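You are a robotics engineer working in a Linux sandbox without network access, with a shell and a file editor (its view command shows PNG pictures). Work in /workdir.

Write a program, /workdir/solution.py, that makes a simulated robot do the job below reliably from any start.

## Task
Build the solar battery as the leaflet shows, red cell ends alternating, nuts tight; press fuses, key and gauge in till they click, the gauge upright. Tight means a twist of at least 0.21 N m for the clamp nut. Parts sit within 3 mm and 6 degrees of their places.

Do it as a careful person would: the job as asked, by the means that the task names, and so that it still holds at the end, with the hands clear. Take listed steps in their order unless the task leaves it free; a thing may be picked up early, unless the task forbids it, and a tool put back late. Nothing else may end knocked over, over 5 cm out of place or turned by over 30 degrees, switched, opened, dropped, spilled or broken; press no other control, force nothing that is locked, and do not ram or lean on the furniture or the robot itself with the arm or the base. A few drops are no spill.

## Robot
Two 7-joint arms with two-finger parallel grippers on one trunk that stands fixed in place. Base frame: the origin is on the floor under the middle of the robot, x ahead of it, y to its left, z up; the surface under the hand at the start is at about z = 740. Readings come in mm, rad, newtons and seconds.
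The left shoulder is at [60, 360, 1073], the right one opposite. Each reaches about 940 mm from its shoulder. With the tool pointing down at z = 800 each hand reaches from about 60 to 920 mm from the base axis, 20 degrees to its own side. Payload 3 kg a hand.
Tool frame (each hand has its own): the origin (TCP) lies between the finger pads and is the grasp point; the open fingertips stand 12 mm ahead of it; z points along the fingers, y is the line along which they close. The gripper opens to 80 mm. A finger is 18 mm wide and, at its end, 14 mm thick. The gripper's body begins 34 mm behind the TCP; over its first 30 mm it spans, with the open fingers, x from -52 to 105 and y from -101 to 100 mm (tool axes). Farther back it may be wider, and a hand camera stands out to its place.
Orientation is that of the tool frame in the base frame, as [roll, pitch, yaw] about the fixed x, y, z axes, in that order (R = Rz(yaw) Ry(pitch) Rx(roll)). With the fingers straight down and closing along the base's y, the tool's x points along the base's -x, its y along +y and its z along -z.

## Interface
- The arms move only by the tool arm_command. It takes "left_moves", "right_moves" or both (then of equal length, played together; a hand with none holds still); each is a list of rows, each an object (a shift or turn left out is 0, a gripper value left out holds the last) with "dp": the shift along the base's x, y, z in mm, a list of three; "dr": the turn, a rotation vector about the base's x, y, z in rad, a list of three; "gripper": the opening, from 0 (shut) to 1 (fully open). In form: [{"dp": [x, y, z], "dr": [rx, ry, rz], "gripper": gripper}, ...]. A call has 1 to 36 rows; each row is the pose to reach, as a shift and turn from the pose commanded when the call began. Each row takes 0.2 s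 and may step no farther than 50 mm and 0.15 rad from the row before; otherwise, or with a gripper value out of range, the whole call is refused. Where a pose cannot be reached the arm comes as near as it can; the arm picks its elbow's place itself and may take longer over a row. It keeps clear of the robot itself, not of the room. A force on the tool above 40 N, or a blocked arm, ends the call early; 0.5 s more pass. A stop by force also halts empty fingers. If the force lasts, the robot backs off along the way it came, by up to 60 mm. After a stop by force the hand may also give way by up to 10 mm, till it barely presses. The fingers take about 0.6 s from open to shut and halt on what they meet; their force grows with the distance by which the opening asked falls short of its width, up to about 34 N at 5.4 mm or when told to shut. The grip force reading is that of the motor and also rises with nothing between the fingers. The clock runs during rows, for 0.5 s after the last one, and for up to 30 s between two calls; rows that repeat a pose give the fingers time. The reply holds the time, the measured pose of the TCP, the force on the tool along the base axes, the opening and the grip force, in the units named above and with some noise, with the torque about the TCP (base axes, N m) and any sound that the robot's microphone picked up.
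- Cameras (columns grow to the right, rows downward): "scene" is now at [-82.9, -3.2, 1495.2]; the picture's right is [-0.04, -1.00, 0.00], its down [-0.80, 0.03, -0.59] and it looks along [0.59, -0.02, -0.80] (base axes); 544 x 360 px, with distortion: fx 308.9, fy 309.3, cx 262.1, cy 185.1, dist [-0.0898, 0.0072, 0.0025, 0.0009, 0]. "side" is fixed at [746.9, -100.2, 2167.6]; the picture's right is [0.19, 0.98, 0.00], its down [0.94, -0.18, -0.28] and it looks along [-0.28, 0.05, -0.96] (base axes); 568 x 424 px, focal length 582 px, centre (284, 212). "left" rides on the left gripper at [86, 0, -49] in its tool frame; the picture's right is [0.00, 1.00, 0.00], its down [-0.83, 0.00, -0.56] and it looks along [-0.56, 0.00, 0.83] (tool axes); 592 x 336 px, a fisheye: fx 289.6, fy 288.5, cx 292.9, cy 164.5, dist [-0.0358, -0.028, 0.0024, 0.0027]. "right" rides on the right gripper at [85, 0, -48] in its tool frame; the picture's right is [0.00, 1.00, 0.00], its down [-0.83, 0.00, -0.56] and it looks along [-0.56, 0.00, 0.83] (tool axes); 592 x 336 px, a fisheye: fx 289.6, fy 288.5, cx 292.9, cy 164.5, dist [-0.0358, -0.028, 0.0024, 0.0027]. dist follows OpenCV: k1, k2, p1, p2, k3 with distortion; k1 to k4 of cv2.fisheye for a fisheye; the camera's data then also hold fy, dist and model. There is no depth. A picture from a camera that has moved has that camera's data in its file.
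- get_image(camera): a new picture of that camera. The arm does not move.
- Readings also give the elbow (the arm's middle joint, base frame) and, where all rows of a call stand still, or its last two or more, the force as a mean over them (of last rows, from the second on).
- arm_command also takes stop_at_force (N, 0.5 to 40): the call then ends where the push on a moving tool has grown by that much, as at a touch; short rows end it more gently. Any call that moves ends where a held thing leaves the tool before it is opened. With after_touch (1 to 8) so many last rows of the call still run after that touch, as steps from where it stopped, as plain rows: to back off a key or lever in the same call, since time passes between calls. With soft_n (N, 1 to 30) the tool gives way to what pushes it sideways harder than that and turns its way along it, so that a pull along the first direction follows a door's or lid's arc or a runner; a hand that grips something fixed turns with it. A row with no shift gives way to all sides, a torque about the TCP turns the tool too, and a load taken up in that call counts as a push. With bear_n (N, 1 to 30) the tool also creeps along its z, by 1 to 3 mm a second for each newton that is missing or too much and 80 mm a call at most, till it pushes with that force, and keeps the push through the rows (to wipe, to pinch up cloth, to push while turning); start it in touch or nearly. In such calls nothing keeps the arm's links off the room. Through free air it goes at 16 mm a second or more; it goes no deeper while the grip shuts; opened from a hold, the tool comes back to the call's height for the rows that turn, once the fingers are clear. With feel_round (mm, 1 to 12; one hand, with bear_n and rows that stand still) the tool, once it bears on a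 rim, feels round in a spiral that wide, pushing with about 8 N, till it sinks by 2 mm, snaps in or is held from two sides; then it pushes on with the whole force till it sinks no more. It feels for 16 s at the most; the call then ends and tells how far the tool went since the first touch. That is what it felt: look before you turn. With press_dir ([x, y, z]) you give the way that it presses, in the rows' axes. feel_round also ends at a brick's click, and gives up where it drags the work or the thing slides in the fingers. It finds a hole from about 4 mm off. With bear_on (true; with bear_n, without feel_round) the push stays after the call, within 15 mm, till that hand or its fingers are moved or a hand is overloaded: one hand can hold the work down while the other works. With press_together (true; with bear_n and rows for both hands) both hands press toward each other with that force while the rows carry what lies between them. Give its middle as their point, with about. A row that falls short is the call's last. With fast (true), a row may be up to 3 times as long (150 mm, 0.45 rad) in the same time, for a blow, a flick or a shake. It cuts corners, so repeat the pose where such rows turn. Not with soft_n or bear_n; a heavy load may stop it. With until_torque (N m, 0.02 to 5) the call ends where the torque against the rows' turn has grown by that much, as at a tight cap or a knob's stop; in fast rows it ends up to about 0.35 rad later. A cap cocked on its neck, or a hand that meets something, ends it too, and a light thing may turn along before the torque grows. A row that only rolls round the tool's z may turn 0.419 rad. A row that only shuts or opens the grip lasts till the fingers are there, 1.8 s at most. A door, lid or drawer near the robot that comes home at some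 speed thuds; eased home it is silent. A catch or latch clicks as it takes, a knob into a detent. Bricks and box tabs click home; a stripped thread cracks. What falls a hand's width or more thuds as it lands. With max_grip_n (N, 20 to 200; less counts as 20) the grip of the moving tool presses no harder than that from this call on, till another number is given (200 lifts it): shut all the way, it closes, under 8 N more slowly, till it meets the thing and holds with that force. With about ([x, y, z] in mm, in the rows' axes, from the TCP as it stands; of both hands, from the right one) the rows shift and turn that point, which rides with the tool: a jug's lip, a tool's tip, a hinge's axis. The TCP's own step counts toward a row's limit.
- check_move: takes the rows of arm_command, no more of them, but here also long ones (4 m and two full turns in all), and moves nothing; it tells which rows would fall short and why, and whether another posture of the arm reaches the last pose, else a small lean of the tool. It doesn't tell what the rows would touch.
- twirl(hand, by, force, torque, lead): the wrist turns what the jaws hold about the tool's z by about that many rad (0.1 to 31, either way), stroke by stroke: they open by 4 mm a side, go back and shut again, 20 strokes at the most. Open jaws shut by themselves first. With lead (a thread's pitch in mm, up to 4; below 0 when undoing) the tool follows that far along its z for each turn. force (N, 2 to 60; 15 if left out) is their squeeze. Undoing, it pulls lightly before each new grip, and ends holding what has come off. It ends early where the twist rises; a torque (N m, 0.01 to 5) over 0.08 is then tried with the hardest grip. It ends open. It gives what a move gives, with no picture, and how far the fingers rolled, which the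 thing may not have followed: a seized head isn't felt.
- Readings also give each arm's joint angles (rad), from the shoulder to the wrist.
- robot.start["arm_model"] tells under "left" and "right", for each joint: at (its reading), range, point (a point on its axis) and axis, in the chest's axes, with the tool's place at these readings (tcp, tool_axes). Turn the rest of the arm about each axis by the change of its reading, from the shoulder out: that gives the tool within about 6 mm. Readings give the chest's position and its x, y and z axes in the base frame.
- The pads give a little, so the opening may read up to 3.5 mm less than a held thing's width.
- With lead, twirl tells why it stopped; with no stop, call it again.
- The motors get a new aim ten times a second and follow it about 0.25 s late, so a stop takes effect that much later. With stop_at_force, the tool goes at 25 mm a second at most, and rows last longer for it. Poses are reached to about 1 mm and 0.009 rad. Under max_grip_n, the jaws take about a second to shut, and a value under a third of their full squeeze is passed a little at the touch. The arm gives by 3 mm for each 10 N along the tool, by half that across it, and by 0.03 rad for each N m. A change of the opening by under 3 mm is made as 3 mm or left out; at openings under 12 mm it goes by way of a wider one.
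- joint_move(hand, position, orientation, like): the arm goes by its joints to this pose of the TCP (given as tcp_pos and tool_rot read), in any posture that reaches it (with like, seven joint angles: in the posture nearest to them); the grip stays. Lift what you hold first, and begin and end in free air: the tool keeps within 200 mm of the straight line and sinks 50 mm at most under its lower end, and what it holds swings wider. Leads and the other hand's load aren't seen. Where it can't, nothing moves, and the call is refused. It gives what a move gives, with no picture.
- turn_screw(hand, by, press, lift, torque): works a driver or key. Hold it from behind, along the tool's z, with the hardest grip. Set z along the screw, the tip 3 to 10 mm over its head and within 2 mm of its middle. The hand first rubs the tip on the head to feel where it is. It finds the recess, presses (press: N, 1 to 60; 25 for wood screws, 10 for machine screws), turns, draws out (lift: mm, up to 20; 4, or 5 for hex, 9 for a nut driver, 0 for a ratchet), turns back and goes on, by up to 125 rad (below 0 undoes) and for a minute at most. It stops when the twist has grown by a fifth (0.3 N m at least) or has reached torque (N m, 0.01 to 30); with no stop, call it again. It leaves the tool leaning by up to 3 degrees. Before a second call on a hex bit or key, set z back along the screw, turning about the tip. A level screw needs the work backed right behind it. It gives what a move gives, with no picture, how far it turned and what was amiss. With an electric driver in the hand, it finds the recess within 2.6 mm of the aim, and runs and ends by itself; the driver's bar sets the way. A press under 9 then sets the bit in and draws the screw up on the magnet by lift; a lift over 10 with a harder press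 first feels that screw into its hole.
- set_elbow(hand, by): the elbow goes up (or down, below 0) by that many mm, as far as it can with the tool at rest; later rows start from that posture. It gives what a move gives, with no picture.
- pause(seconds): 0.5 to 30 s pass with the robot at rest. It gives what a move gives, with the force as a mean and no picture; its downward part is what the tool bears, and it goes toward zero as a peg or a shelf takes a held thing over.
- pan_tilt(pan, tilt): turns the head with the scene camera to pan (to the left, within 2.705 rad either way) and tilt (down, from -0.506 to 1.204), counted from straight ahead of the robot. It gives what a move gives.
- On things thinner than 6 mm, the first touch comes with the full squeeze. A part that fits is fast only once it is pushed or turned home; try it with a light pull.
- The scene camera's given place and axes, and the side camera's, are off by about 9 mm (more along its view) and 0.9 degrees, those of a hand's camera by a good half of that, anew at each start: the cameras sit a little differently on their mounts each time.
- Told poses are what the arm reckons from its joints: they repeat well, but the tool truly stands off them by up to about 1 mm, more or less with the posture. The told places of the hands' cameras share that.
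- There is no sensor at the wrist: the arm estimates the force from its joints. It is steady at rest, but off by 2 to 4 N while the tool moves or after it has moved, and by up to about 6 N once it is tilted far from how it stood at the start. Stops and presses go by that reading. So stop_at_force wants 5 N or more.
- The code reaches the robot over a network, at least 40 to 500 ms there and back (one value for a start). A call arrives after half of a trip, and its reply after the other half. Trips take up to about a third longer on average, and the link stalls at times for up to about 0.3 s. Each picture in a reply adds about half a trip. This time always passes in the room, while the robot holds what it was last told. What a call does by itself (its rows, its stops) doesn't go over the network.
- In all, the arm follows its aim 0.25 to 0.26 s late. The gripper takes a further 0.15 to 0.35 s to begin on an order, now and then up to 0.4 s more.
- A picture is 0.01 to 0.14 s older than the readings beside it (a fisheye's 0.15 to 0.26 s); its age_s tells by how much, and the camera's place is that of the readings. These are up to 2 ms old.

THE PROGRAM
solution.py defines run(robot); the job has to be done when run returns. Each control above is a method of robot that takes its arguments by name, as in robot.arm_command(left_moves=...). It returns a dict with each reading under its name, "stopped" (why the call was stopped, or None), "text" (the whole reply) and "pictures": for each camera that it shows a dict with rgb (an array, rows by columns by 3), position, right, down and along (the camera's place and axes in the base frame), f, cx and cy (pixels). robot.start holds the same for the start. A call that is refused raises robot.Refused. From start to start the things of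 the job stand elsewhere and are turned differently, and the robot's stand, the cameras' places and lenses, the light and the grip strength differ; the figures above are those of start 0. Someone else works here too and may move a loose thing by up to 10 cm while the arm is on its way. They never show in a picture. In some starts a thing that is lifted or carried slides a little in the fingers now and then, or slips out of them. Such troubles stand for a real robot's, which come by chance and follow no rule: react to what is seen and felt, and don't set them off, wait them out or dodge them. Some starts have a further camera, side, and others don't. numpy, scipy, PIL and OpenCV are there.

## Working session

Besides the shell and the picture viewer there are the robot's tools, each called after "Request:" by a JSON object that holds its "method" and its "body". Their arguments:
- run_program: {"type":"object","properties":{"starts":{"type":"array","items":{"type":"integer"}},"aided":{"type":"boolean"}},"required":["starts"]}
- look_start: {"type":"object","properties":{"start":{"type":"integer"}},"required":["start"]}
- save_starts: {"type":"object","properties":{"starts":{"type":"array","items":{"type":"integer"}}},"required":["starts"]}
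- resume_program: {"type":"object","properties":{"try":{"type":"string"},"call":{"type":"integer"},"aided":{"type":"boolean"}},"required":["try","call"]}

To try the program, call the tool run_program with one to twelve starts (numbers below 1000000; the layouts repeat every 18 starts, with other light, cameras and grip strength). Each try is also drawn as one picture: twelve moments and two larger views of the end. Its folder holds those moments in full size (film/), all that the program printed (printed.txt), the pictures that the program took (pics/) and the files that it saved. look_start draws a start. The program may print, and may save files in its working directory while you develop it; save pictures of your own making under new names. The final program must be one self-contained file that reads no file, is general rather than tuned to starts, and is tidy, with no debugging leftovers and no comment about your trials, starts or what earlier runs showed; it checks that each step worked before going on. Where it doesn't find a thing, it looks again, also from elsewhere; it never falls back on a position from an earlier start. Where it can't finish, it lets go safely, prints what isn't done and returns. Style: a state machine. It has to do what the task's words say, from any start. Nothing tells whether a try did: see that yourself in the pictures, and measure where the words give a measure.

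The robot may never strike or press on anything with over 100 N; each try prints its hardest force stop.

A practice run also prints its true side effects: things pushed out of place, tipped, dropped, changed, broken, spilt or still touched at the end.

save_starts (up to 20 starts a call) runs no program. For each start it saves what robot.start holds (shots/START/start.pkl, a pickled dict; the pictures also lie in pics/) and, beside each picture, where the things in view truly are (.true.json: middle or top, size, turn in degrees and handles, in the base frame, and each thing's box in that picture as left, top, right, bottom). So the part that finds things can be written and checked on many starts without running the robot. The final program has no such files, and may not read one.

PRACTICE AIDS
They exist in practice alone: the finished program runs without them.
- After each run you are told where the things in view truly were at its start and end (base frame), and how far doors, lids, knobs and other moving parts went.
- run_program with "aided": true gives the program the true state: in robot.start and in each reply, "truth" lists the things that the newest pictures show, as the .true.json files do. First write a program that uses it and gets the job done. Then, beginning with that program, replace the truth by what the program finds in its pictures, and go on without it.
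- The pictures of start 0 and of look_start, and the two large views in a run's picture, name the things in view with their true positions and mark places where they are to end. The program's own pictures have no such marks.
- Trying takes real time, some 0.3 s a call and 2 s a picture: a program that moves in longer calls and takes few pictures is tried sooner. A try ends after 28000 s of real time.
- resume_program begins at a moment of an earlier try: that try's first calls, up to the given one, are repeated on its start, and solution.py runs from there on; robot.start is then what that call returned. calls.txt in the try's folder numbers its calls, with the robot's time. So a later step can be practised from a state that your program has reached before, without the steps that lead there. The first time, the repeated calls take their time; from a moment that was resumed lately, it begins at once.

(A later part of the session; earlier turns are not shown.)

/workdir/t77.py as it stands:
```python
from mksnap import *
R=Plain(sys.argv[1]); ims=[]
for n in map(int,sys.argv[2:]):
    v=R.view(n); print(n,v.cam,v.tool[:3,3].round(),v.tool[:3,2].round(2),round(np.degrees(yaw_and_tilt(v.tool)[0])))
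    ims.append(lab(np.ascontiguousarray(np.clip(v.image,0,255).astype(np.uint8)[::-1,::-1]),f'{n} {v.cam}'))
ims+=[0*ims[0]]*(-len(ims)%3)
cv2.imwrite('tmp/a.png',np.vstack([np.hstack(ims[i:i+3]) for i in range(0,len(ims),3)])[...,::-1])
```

```bash
cd /workdir && ls && wc -l src/*.py && python3 t77.py 046_start155 154 156 161 163 165 && tail -40 runs/046_start155/printed.txt
```

```text
base.py
build.py
crop.py
dev.py
devrun.py
dims.py
dims2.py
e1.py
e2.py
e3.py
ed.py
ex1.py
ex2.py
felt.py
fix.sh
fuzz.py
fuzzsum.py
geo.py
lg.py
lint.py
mksnap.py
mock.py
old
pics
rehearse.py
runs
sfm.py
shots
smoke.py
smoke2.py
solution.py
src
start0
stats.py
t1.py
t10.py
t11.py
t12.py
t13.py
t14.py
t15.py
t16.py
t17.py
t18.py
t19.py
t2.py
t20.py
t21.py
t22.py
t23.py
t24.py
t25.py
t26.py
t27.py
t28.py
t29.py
t3.py
t30.py
t31.py
t32.py
t33.py
t34.py
t35.py
t36.py
t37.py
t38.py
t4.py
t40.py
t41.py
t42.py
t43.py
t44.py
t45.py
t46.py
t47.py
t48.py
t49.py
t5.py
t50.py
t51.py
t52.py
t53.py
t54.py
t55.py
t56.py
t57.py
t58.py
t59.py
t6.py
t60.py
t61.py
t62.py
t63.py
t64.py
t65.py
t66.py
t67.py
t68.py
t69.py
t6split.py
t7.py
t70.py
t71.py
t72.py
t73.py
t74.py
t75.py
t76.py
t77.py
t78.py
t79.py
t8.py
t80.py
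t81.py
t82.py
t83.py
t84.py
t9.py
tmp
top.py
tr.sh
up.py
verify.py
verify.sh
verify2.py
vw.py
x_bounce.py
x_dbg.py
x_drop.py
x_hook.py
x_torque.py
x_wring.py
   104 src/a_geometry.py
   330 src/b_models.py
    58 src/c_hand.py
   418 src/d_vision.py
   171 src/e_arm.py
    67 src/f_room.py
   292 src/g_finder.py
   149 src/h_motion.py
   352 src/i_plan.py
   491 src/j_job.py
  2432 total
154 right [ 640. -138.  754.] [ 0.26 -0.15 -0.95] -31
156 right [ 639. -138.  754.] [ 0.26 -0.15 -0.95] -31
161 right [ 502. -111. 1074.] [0.   0.95 0.3 ] 90
163 left [ 502. -101. 1181.] [ 0.01  0.01 -1.  ] 0
165 left [ 500. -102. 1131.] [ 0.01 -0.   -1.  ] -1
red fuse: in place and clicked
blue fuse: the right arm was stopped: stopped in row 5 (right hand): the held thing left the tool; the commanded pose is now the measured one
blue fuse: the blue fuse is not where it was
blue fuse: there is no room to put the blue fuse down
blue fuse: there is no room to put the blue fuse down
blue fuse: there is no room to put the blue fuse down
blue fuse: there is no room to put the blue fuse down
blue fuse: there is no room to put the blue fuse down
blue fuse: there is no room to put the blue fuse down
blue fuse: there is no room to put the blue fuse down
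blue fuse: there is no room to put the blue fuse down
blue fuse: there is no room to put the blue fuse down
not done: blue fuse, yellow fuse, key, gauge, insulating plate, insulating plate, insulating plate, cell, cell, cell, cell, link, link, link, red terminal, black terminal, pressure plate, nut, nut
```

```bash
cd /workdir && cat src/j_job.py
```

```text
# ---------------------------------------------------------------- the job

SURVEY_SPOTS = [(-200, 400), (-40, 400), (130, 400), (130, 140), (-40, 140), (-200, 140)]
CASE_VIEWS = [(290, 0.9, 0.55), (290, 0.0, 0.7), (270, -1.2, 0.35), (250, -2.5, 0.2)]
HEAD_TURNS = [(0.0, 0.9), (0.0, 1.1), (0.3, 0.9), (-0.3, 0.9), (0.0, 0.7)]
NEAR = Leeway((6, 6, 2), (0.01, 0.01, 0.15))
UNSTEADY = Leeway((4, 4, 4), (0.05, 0.05, 0.05))
SIGHTED = Leeway((4, 4, 2), (0.004, 0.004, 0.03))
MOST_TROUBLES, MOST_PLANS = 8, 20
ENDINGS = {"rest": "in place", "click": "in place and clicked", "screw": "in place and tight"}
SEATED_TWIST, LAST_TURN = 0.25, 0.26


class Job(Mover):
    """The state machine. Each state is a method that returns the next one.

    views are those of the work in hand. lost are the things that have to be looked for, as they were last known.
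    case_checked tells whether the case has been looked for since a part was last taken up or let go.
    rounds counts how often each arm has looked over the table.
    """

    def __init__(self, robot):
        super().__init__(robot)
        self.steps, self.views, self.lost = leaflet_steps(), [], []
        self.step = self.steps[0]
        self.plan = self.on_table = None
        self.case_checked, self.rounds = False, Counter()

    def run(self, state):
        """Goes from state to state. Whatever fails in one, a move or a reckoning, leads to recovery."""
        while state:
            try:
                state = state()
            except (Trouble, self.robot.Refused, ArithmeticError, LookupError, ValueError) as trouble:
                print(f"{self.step.shape.name}: {trouble}")
                self.step.troubles += 1
                beyond = self.step.troubles - MOST_TROUBLES
                state = self.recover if beyond < 3 else self.give_up if beyond == 3 else None
        left = [step.shape.name for step in self.steps if not step.part]
        print("not done: " + ", ".join(left) if left else "the battery is built")

    # ------------------------------------------------------------ knowing where things are

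    def find_case(self):
        picture = self.robot.start["pictures"]["scene"]
        if self.step.troubles:
            for arm in self.arms:
                self.park(arm, 250)
            pan, tilt = HEAD_TURNS[(self.step.troubles - 1) % len(HEAD_TURNS)]
            self.robot.pan_tilt(pan=pan, tilt=tilt)
            picture = self.robot.get_image(camera="scene")["pictures"]["scene"]
        T = find_case(View(picture, Lens()))
        if T is None:
            raise Trouble("the case is not to be seen")
        self.case = Thing(CASE, pose([*T[:2, 3], TABLE_Z], rot(Z * heading(T))))
        behind = Shape("room for the leaflet", [box(300, 600, (0, 4), "white")], step=10)
        self.things = [self.case, Thing(behind, self.case.T @ pose([225, 0, 130], LEAFLET.rests[0]))]
        return self.survey

    def look_over_table(self, arm):
        """Views of the table on the arm's side, from other sides each time."""
        yaws = np.roll([0, -0.5 * arm.side, 0.5 * arm.side], self.rounds[arm])
        self.rounds[arm] += 1
        views = [self.look_at(arm, apply(self.case.T, [x, arm.side * y, 0]), 300, yaws, (0.15, 0.35, 0.55, 0.75))
                 for x, y in SURVEY_SPOTS]
        return [view for view in views if view]

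    def survey(self):
        views = []
        for arm in self.arms:
            own = self.look_over_table(arm)
            own += [self.look_at(arm, apply(self.case.T, [-40, 0, 35]), distance, arm.side * yaw * np.array([1, 0.8, 0.6]),
                                 (lean, lean + 0.2, lean - 0.2)) for distance, yaw, lean in CASE_VIEWS]
            own = [view for view in own if view]
            self.case.T = calibrate_on_case(arm.lens, own[-7:])
            views += own
        self.case.T = fit(CASE, shifted(self.case.T, Z * (TABLE_Z - self.case.T[2, 3])), views, STANDING, reaches=(3, 2, 1.5))
        chart = Chart(views, [self.case, find_leaflet(views, self.case)])
        chart.find([PRESSURE_PLATE, FULL_RACK, BLOCK] + [CELL] * 4)
        chart.find([LINK] * 3 + [GAUGE, KEY, NUT, NUT, *FUSES.values()])
        chart.find(list(TERMINALS.values()))
        self.things, self.on_table = chart.things, chart.on_table & ~chart.clutter()
        for thing in list(self.things):
            if thing.shape is FULL_RACK:
                thing.shape = RACK
                self.things += [Thing(INSULATOR, thing.T @ pose([0, y, RACK_FLOOR])) for y in RACK_Y]
        self.discover(views)
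        self.look_again(views, self.missing)
        return self.choose

    def look_again(self, views, is_amiss):
        for arm in self.arms:
            if is_amiss():
                views += self.look_over_table(arm)
                self.discover(views)

    def missing(self):
        wanted = Counter([RACK, BLOCK] + [step.shape for step in self.steps])
        return list((wanted - Counter(thing.shape for thing in self.things)).elements())

    def discover(self, views):
        """Adds the missing things that the views show, however they lie, and those that these have pushed away."""
        for _ in range(2):
            wanted, step = self.missing(), self.step
            if not (views and wanted):
                break
            chart = Chart(views, self.things, self.on_table)
            chart.find([shape for shape in wanted if not shape.grips])
            guesses = [Thing(step.shape, self.case.T @ T, fitted=True) for T in step.outcomes()]
            chart.find_again([shape for shape in wanted if shape.grips], self.lost + guesses)
            pushed = [thing for thing in self.things if thing not in chart.things]
            self.things = [thing if thing in self.things else replace(thing, fitted=False) for thing in chart.things]
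            self.lost = [thing for thing in self.lost + pushed if thing.shape in self.missing()]
            if not pushed:
                break
        for thing in (thing for thing in self.things if not thing.fixed):
            others = self.around(thing)
            thing.T = oriented(thing, best_views(views, apply(thing.T, thing.shape.high * Z), others, 4), others)

    def lose(self, thing):
        self.things.remove(thing)
        self.lost.append(thing)

    def look_round(self, spot, arm):
        """Views of a spot from three sides."""
        turn = (0.0, 0.5, -0.5)[self.step.troubles % 3]
        views = [self.look_at(arm, spot, 270, yaw + turn + np.array([0, 0.4, -0.4]), (0.45, 0.25, 0.05))
                 for yaw in (-1.3, 0, 1.3)]
        return [view for view in views if view]

    def search(self):
        views = []
        for thing in self.lost:
            if thing in self.lost:
                level = level_at(thing.middle, self.around())
                spot = np.r_[thing.middle[:2], min(thing.middle[2], level + thing.shape.radius)]
                views += self.look_round(spot, min(self.arms, key=lambda arm: abs(length((spot - arm.pivots[0])[:2]) - 480)))
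                if self.case_in_view(views)[1]:
                    self.refit_case(views)
                self.discover(views)
        self.look_again(views, lambda: self.lost or self.step.shape in self.missing())
        if self.step.shape in self.missing():
            raise Trouble("it is nowhere to be seen")
        self.lost = []
        return self.choose

    def refit_case(self, views):
        """Finds in the views where the case stands now. What is fitted to it has gone along."""
        fitted = [thing for thing in self.things if thing.fitted]
        loose, found = self.around(self.case, *fitted), []
        for guess in [self.case, *Chart(views, loose, self.on_table).standing(CASE, 1)] if views else ():
            others = loose + [Thing(thing.shape, guess.T @ inv(self.case.T) @ thing.T) for thing in fitted]
            found.append(judged(CASE, fit(CASE, guess.T, views, STANDING, others), views, others))
        best = max(found, key=lambda case: case.quality, default=self.case)
        note("follow", pose_error(CASE, best.T, self.case.T), [round(case.quality, 2) for case in found])
        if best.quality > 0.5:
            move = best.T @ inv(self.case.T)
            for thing in [self.case, *fitted]:
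                thing.T = move @ thing.T

    def follow_case(self):
        """Looks at the case and the step's place from farther off and from several sides."""
        arm, place = self.plan.holds[-1].arm, inv(self.case.T) @ self.plan.target
        views = self.look_round((self.case.middle + self.plan.target[:3, 3]) / 2, arm)
        self.refit_case(views)
        self.plan.target, self.views, self.case_checked = self.case.T @ place, self.views + views, True
        return self.carry if arm.held else self.check

    def sighted(self, part, leeway, least=0.5):
        """Fits the part to the views. Tells whether the newest ones bear it out."""
        others, found = self.around(part), []
        for turn in (0, -0.16, 0.16):
            T = fit(part.shape, turned(part.T, Z * turn, part.middle), self.views, leeway, others, (6, 5, 4, 3, 2, 2, 1.5))
            found.append((judged(part.shape, T, self.views[-2:], others).quality - 0.2 * abs(turn), T))
        quality, T = max(found, key=lambda candidate: candidate[0])
        shown = len(edge_points(self.views[-1], part.shape, T, others)[0]) > 30
        if quality < least or (shown and judged(part.shape, T, self.views[-1:], others).quality < 0.7 * least):
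            return False
        part.T = dial_upward(T, self.views, others) if part.shape is GAUGE and part in self.around() and part.upright else T
        return True

    def sight(self, arm, part, leeway, least=0.5):
        """Takes another view of a part before the hand goes on to it, and sees that its neighbours are where they were."""
        self.views.append(self.look(arm))
        gone = [] if self.step.troubles > 1 else [
            thing for thing in self.around(part) if not thing.fixed and length(thing.middle - arm.T[:3, 3]) < 280
            and is_gone(thing, self.views[-1], self.around(thing))]
        for thing in gone:
            self.lose(thing)
        if gone or not self.sighted(part, leeway, least):
            raise Trouble(f"the {(gone or [part])[0].shape.name} is not where it was")

    def watch(self, arm):
        """Looks how the part sits in the hand. Returns the view."""
        part, view = arm.held, self.look(arm)
        if arm.has_lost():
            raise Trouble(f"the {part.shape.name} has slipped out of the hand")
        part.T = in_fingers(part, arm.T, view)
        arm.in_hand = inv(arm.T) @ part.T
        return view

    def case_in_view(self, views):
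        """The case's pose as the views show it, and whether they fail to bear that out."""
        others = [thing for thing in self.things if thing is not self.case]
        frame = fit(CASE, self.case.T, views, SIGHTED, others, (5, 4, 3, 2, 2, 1.5))
        match, count = edge_match(CASE, frame, views, others)
        note("case", pose_error(CASE, frame, self.case.T)[:3], match, count)
        return frame, match < 0.36 and count > 120

    def seat(self):
        """The step's place, as the views show it."""
        frame = self.case_in_view(self.views)[0]
        seat = frame @ inv(self.case.T) @ self.plan.target
        if self.step.shape is LINK or self.step.shape in TERMINALS.values():
            posts = []
            for cell in (thing for thing in self.things if thing.shape is CELL):
                if abs(apply(inv(self.case.T), cell.middle)[1] - self.step.place[1, 3]) < 33:
                    T = fit(CELL, frame @ inv(self.case.T) @ cell.T, self.views, Leeway((1, 1, 1), (0.01, 0.01, 0.02)),
                            [thing for thing in self.things if thing is not cell], (4, 3, 2, 2, 1.5))
                    both = apply(T, [(x, 0, WASHER_TOP) for x in (-POST_X, POST_X)])
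                    posts.append(both[length(both - seat[:3, 3]).argmin()])
            seat = pose(np.mean(posts, 0), seat[:3, :3])
        return seat

    def at_place(self, shape, T):
        """Whether a thing of this shape and pose is the step's part, at or over its place."""
        return shape is self.step.shape and length((T - self.case.T @ self.step.place)[:2, 3]) < 4

    # ------------------------------------------------------------ taking a part

    def choose(self):
        todo = [step for step in self.steps if not step.part]
        if not todo or todo[0].troubles >= MOST_TROUBLES or todo[0].plans >= MOST_PLANS:
            return self.finish
        self.step, self.plan = todo[0], None
        if self.lost or self.step.shape in self.missing():
            return self.search
        for part in (thing for thing in self.things if thing.shape.grips):
            part.T = shifted(part.T, Z * max(0.0, TABLE_Z - foot_of(part)))
        self.step.plans += 1
        cautions = range(min(2 * (self.step.bumps + self.step.troubles // 2), MOST_CAUTION), -1, -2)
        self.plan = next(filter(None, (next_plan(self.arms, self.things, self.step, self.case, self.on_table, caution)
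                                       for caution in cautions)), None)
        if not self.plan:
            self.lose(next(thing for thing in self.things if thing.shape is self.step.shape and not thing.fitted))
            raise Trouble("no hand can take it to its place")
        return self.approach

    def widest(self, arm, T, width, least=LEAST_PLAY):
        """How far the fingers can open round the plan's part where it has this width."""
        plays = [play for play in (9, 6, 4) if self.room_for(arm, T, width + 2 * play, self.plan.part) >= 1]
        return min(width + 2 * max([least, *plays]), FULL_OPENING)

    def approach(self):
        part, hold = self.plan.part, self.plan.holds[0]
        planned, self.views = part.T, []
        opening = self.widest(hold.arm, part.T @ hold.grip.T, hold.grip.width)
        if not self.go(hold.arm, [shifted(part.T @ hold.grip.T, Z * up) for up in (HOVER, 150, 190)], opening):
            raise Trouble(f"there is no way to the {part.shape.name}")
        self.sight(hold.arm, part, NEAR)
        part.T = oriented(part, self.views, self.around(part))
        off = pose_error(part.shape, part.T, planned)
        if length(off[:3]) > 6 or length(off[3:]) > 0.2:
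            return self.choose
        return self.drag if self.plan.dragged else self.grasp

    def drag(self):
        part, hold = self.plan.part, self.plan.holds[0]
        arm, start = hold.arm, part.T @ hold.grip.T
        arm.line(shifted(start, Z * 20), hold.grip.width)
        if not arm.touch(shifted(start, -Z * 8), 6, 2) or arm.T[2, 3] > start[2, 3] + 6:
            raise Trouble(f"the fingertips did not come to bear on the {part.shape.name}")
        end = shifted(arm.T, (self.plan.target - part.T)[:3, 3] * [1, 1, 0])
        arm.play([arm.T] * 3 + between(arm.T, end, shift=8) + [end], bear_n=12, press_dir=[0, 0, -1])
        arm.line(shifted(arm.T, Z * 75), shift=20)
        part.T = self.plan.target
        self.lose(part)
        return self.choose

    def close_in(self, hold, part, leeway, lowest):
        """Lets the open hand down round a part, looking at it on the way, and shuts the fingers."""
        arm, grip = hold.arm, hold.grip
        arm.line(shifted(part.T @ grip.T, Z * 40))
        self.sight(arm, part, leeway)
        goal = part.T @ grip.T
        goal[2, 3] = max(goal[2, 3], lowest)
        arm.line(shifted(goal, Z * 32))
        if arm.touch(goal, 8, 4.5):
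            if arm.T[2, 3] > goal[2, 3] + 1.5:
                self.step.bumps += 1
                raise Trouble(f"the {arm.name} hand met something on its way to the {part.shape.name}")
            arm.line(shifted(goal, Z * 1.5))
        self.sight(arm, part, leeway, 0.3)
        arm.grip = grip
        arm.fingers(0)
        if arm.has_lost() or arm.opening > grip.width + 1.5:
            raise Trouble(f"the fingers did not close on the {part.shape.name}")
        arm.held, arm.in_hand = part, squared(inv(arm.T) @ part.T, grip)
        part.T, self.case_checked = arm.T @ arm.in_hand, False

    def grasp(self):
        part, hold = self.plan.part, self.plan.holds[0]
        level = max(TABLE_Z, foot_of(part))
        self.close_in(hold, part, NEAR, (part.T @ hold.grip.T)[2, 3] + level - foot_of(part) - 0.5)
        if self.step.ending == "screw" and self.at_place(part.shape, part.T):
            return self.tighten
        self.watch(hold.arm)
        hold.arm.travel(self.way_up(hold.arm))
        return self.hand_over if len(self.plan.holds) > 1 else self.carry

    def hand_over(self):
        part, (first, second) = self.plan.part, self.plan.holds
        giver, taker, self.views = first.arm, second.arm, []
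        if not any(self.go(giver, [T @ inv(giver.in_hand)]) for T in self.plan.meetings):
            raise Trouble("there is no way to the meeting place")
        self.watch(giver)
        goal = part.T @ second.grip.T
        if not self.go(taker, [shifted(goal, Z * 90)], self.widest(taker, goal, second.grip.width, 5)):
            raise Trouble("there is no way to the meeting place")
        self.sight(taker, part, UNSTEADY)
        self.close_in(second, part, UNSTEADY, TABLE_Z)
        giver.let_go(first.grip.width + 10)
        giver.line(giver.T @ pose(-Z * 70), shift=20)
        self.watch(taker)
        self.park(giver, giver.side * self.case.T[1, 3] + 120)
        return self.carry

    # ------------------------------------------------------------ setting it down

    def carry(self):
        arm, part = self.plan.holds[-1].arm, self.plan.part
        fitting = self.at_place(part.shape, self.plan.target)
        goal = shifted(self.plan.target @ inv(arm.in_hand), Z * self.step.entry * fitting)
        if not self.go(arm, [shifted(goal, Z * up) for up in (70, HOVER, 150)]):
            raise Trouble(f"there is no way to the place of the {part.shape.name}")
        self.views = [self.watch(arm)]
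        if not fitting:
            return self.put_down
        in_doubt = self.step.troubles > 1 or self.case_in_view(self.views)[1]
        return self.follow_case if in_doubt and not self.case_checked else self.insert

    def put_down(self):
        arm, part = self.plan.holds[-1].arm, self.plan.part
        goal = self.plan.target @ inv(arm.in_hand)
        arm.line(shifted(goal, Z * 30), shift=25)
        if not arm.touch(shifted(goal, Z * 8), 6, 4.5):
            arm.touch(shifted(goal, -Z * 6), 6, 1.5)
        self.release(arm)
        part.T = shifted(self.plan.target, (part.T - self.plan.target)[:3, 3] * [1, 1, 0])
        if self.plan.holds[-1].grip.rough or self.step.troubles or not self.sighted(part, NEAR, 0.6):
            self.lose(part)
        return self.choose

    def release(self, arm):
        """Lets go and rises, with a view from down there and one from above."""
        arm.held, self.case_checked = None, False
        arm.let_go(self.widest(arm, arm.T, arm.grip.width))
        self.views = [self.look(arm)]
        arm.line(shifted(arm.T, Z * 75), shift=20)
        self.views.append(self.look(arm))

    def insert(self):
        arm, step = self.plan.holds[-1].arm, self.step
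        arm.line(shifted(self.seat() @ inv(arm.in_hand), Z * (step.entry + 18)), shift=25)
        self.views.append(self.watch(arm))
        goal, clicks = self.seat() @ inv(arm.in_hand), arm.clicks
        if clearance(goal, arm.opening, self.around()) < -2:
            raise Trouble("the hand has no room as the part sits in it now")

        def height():
            return arm.T[2, 3] - goal[2, 3]

        arm.line(shifted(goal, Z * (step.entry + 6)))
        arm.touch(shifted(goal, -Z * 8), 7, 2)
        note("sunk", arm.T[:3, 3] - goal[:3, 3], arm.force)
        # Where the pressure plate hangs on one rod alone, its middle is only half as high.
        rim = step.entry / 2 if step.shape is PRESSURE_PLATE else step.entry
        if height() > rim - 4 and arm.clicks == clicks:
            arm.press(10, 3, feel_round=3 + min(step.troubles, 2))
            note("felt", arm.T[:3, 3] - goal[:3, 3], arm.force)
            if height() > rim - 3 and arm.clicks == clicks:
                raise Trouble("it does not go in")
        if step.ending == "screw":
            return self.tighten
        if step.ending == "click" or height() > 4:
            arm.press(28 if step.ending == "click" else 12)
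            note("pressed", arm.T[:3, 3] - goal[:3, 3], arm.force)
        if step.ending == "click" and arm.clicks == clicks:
            raise Trouble("it does not click")
        in_doubt = step.ending == "rest" and height() > 4 or (step.shape is INSULATOR and arm.grip.width < 10)
        self.release(arm)
        return self.follow_case if in_doubt else self.check

    def tighten(self):
        """Runs the nut down till it has twice been felt to bear, and then gives it a last turn with the hardest grip."""
        arm, nut = self.plan.holds[-1].arm, self.plan.part
        centre = np.r_[arm.T[:2, 3], (self.plan.target @ inv(arm.in_hand))[2, 3] + 2.5]
        arm.held, nut.T, stops = None, self.plan.target, 0
        for _ in range(7):
            stops += arm.twirl(22, SEATED_TWIST)
            note("twirl", stops, arm.T[:3, 3] - centre)
            arm.line(pose(centre, rot(Z * yaw_and_tilt(arm.unwound(LAST_TURN + 0.3))[0]) @ DOWN))
            if stops == 2:
                arm.wring(LAST_TURN)
                self.release(arm)
                return self.check
        raise Trouble("it does not come tight")

    def fault(self):
        """What the views show to be wrong with the part that was just fitted, or None."""
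        shape, others, seat = self.step.shape, self.around(self.plan.part), self.seat()
        T = fit(shape, seat, self.views, Leeway((3, 3, 3), (0.05, 0.05, 0.05)), others)
        if shape is GAUGE:
            T = dial_upward(T, self.views, others)
        off, quality = pose_error(shape, T, seat), judged(shape, T, self.views, others).quality
        belied = any(covered > 1000 and good[0] < 0.45 * covered
                     for good, covered in (colour_match(shape, T, [view], others) for view in self.views if shape.radius > 40))
        note("check", off[:3], np.degrees(off[3:]).round(1), quality, "BELIED" * belied)
        least = 0.65 if shape is PRESSURE_PLATE else 0.42
        if belied or quality < least or np.any(np.abs(off) > [3.5, 3.5, 3.5, 0.11, 0.11, 0.09]):
            return "it does not sit in its place"
        if shape is INSULATOR and any(juts_out(Thing(shape, T), view, others) > 0.2 for view in self.views[-3:]):
            return "it stands cocked in its slot"
        if shape.folds == 1 and judged(shape, T @ HALF_TURN, self.views, others).quality > quality:
            return "it is the wrong way round"
        return None

    def check(self):
        """A part that seems amiss gets a second look before it is taken out again."""
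        if fault := self.fault():
            if not self.case_checked:
                return self.follow_case
            raise Trouble(fault)
        self.step.part = part = self.plan.part
        part.T, part.fitted = self.plan.target, True
        print(f"{part.shape.name}: {ENDINGS[self.step.ending]}")
        return self.choose

    # ------------------------------------------------------------ when something went wrong

    def recover(self):
        """Frees the hands. A part that is still held is put down, any other one is looked for."""
        plan, self.plan = self.plan, None
        if plan:
            self.step.setbacks.update(hold.grip for hold in plan.holds)
        for arm in self.arms:
            if arm.grip and (not arm.held or arm.has_lost()):
                arm.let_go(max(arm.opening, arm.grip.width + 6))
        if plan and plan.part in self.around():
            self.lose(plan.part)
        for arm in sorted(self.arms, key=lambda arm: arm.T[2, 2]):
            self.draw_back(arm)
        for arm in self.arms:
            if arm.held:
                self.plan = Planner(self.arms, self.around(), Counter()).unload(arm, self.on_table, 2 * (self.step.troubles - 1))
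                return self.carry
        return self.find_case if self.on_table is None else self.choose

    def draw_back(self, arm):
        """Takes the hand up out of tight places, or back if it lies level."""
        way = Z if arm.T[2, 2] < -0.7 else -arm.T[:3, 2]
        tight = self.room_for(arm, arm.T, arm.opening) < FAR
        goal = self.cruising(arm, shifted(arm.unwound(0.15), 70 * way * tight), 0)
        if not np.allclose(goal, arm.T):
            arm.line(goal, shift=20)

    def give_up(self):
        """Sets down what is still held right where the hand is."""
        for arm in self.arms:
            if arm.held:
                arm.touch(shifted(arm.T, Z * (TABLE_Z - 5 - foot_of(arm.held))), 6, 5)
                arm.let_go(arm.grip.width + 8)
                arm.play(between(arm.T, shifted(arm.T, Z * 100), shift=20))
        return self.finish

    def finish(self):
        for arm in self.arms:
            self.park(arm, 100)


def squared(in_hand, grip):
    """A part's pose in the hand once the pads have turned it square and pushed it to the middle."""
    in_hand = turned(in_hand, swing(in_hand[:3, :3] @ grip.T[:3, 1], Y), apply(in_hand, grip.T[:3, 3]))
    return shifted(in_hand, -Y * apply(in_hand, grip.T[:3, 3])[1])


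def run(robot):
    job = Job(robot)
    job.run(job.find_case)
```

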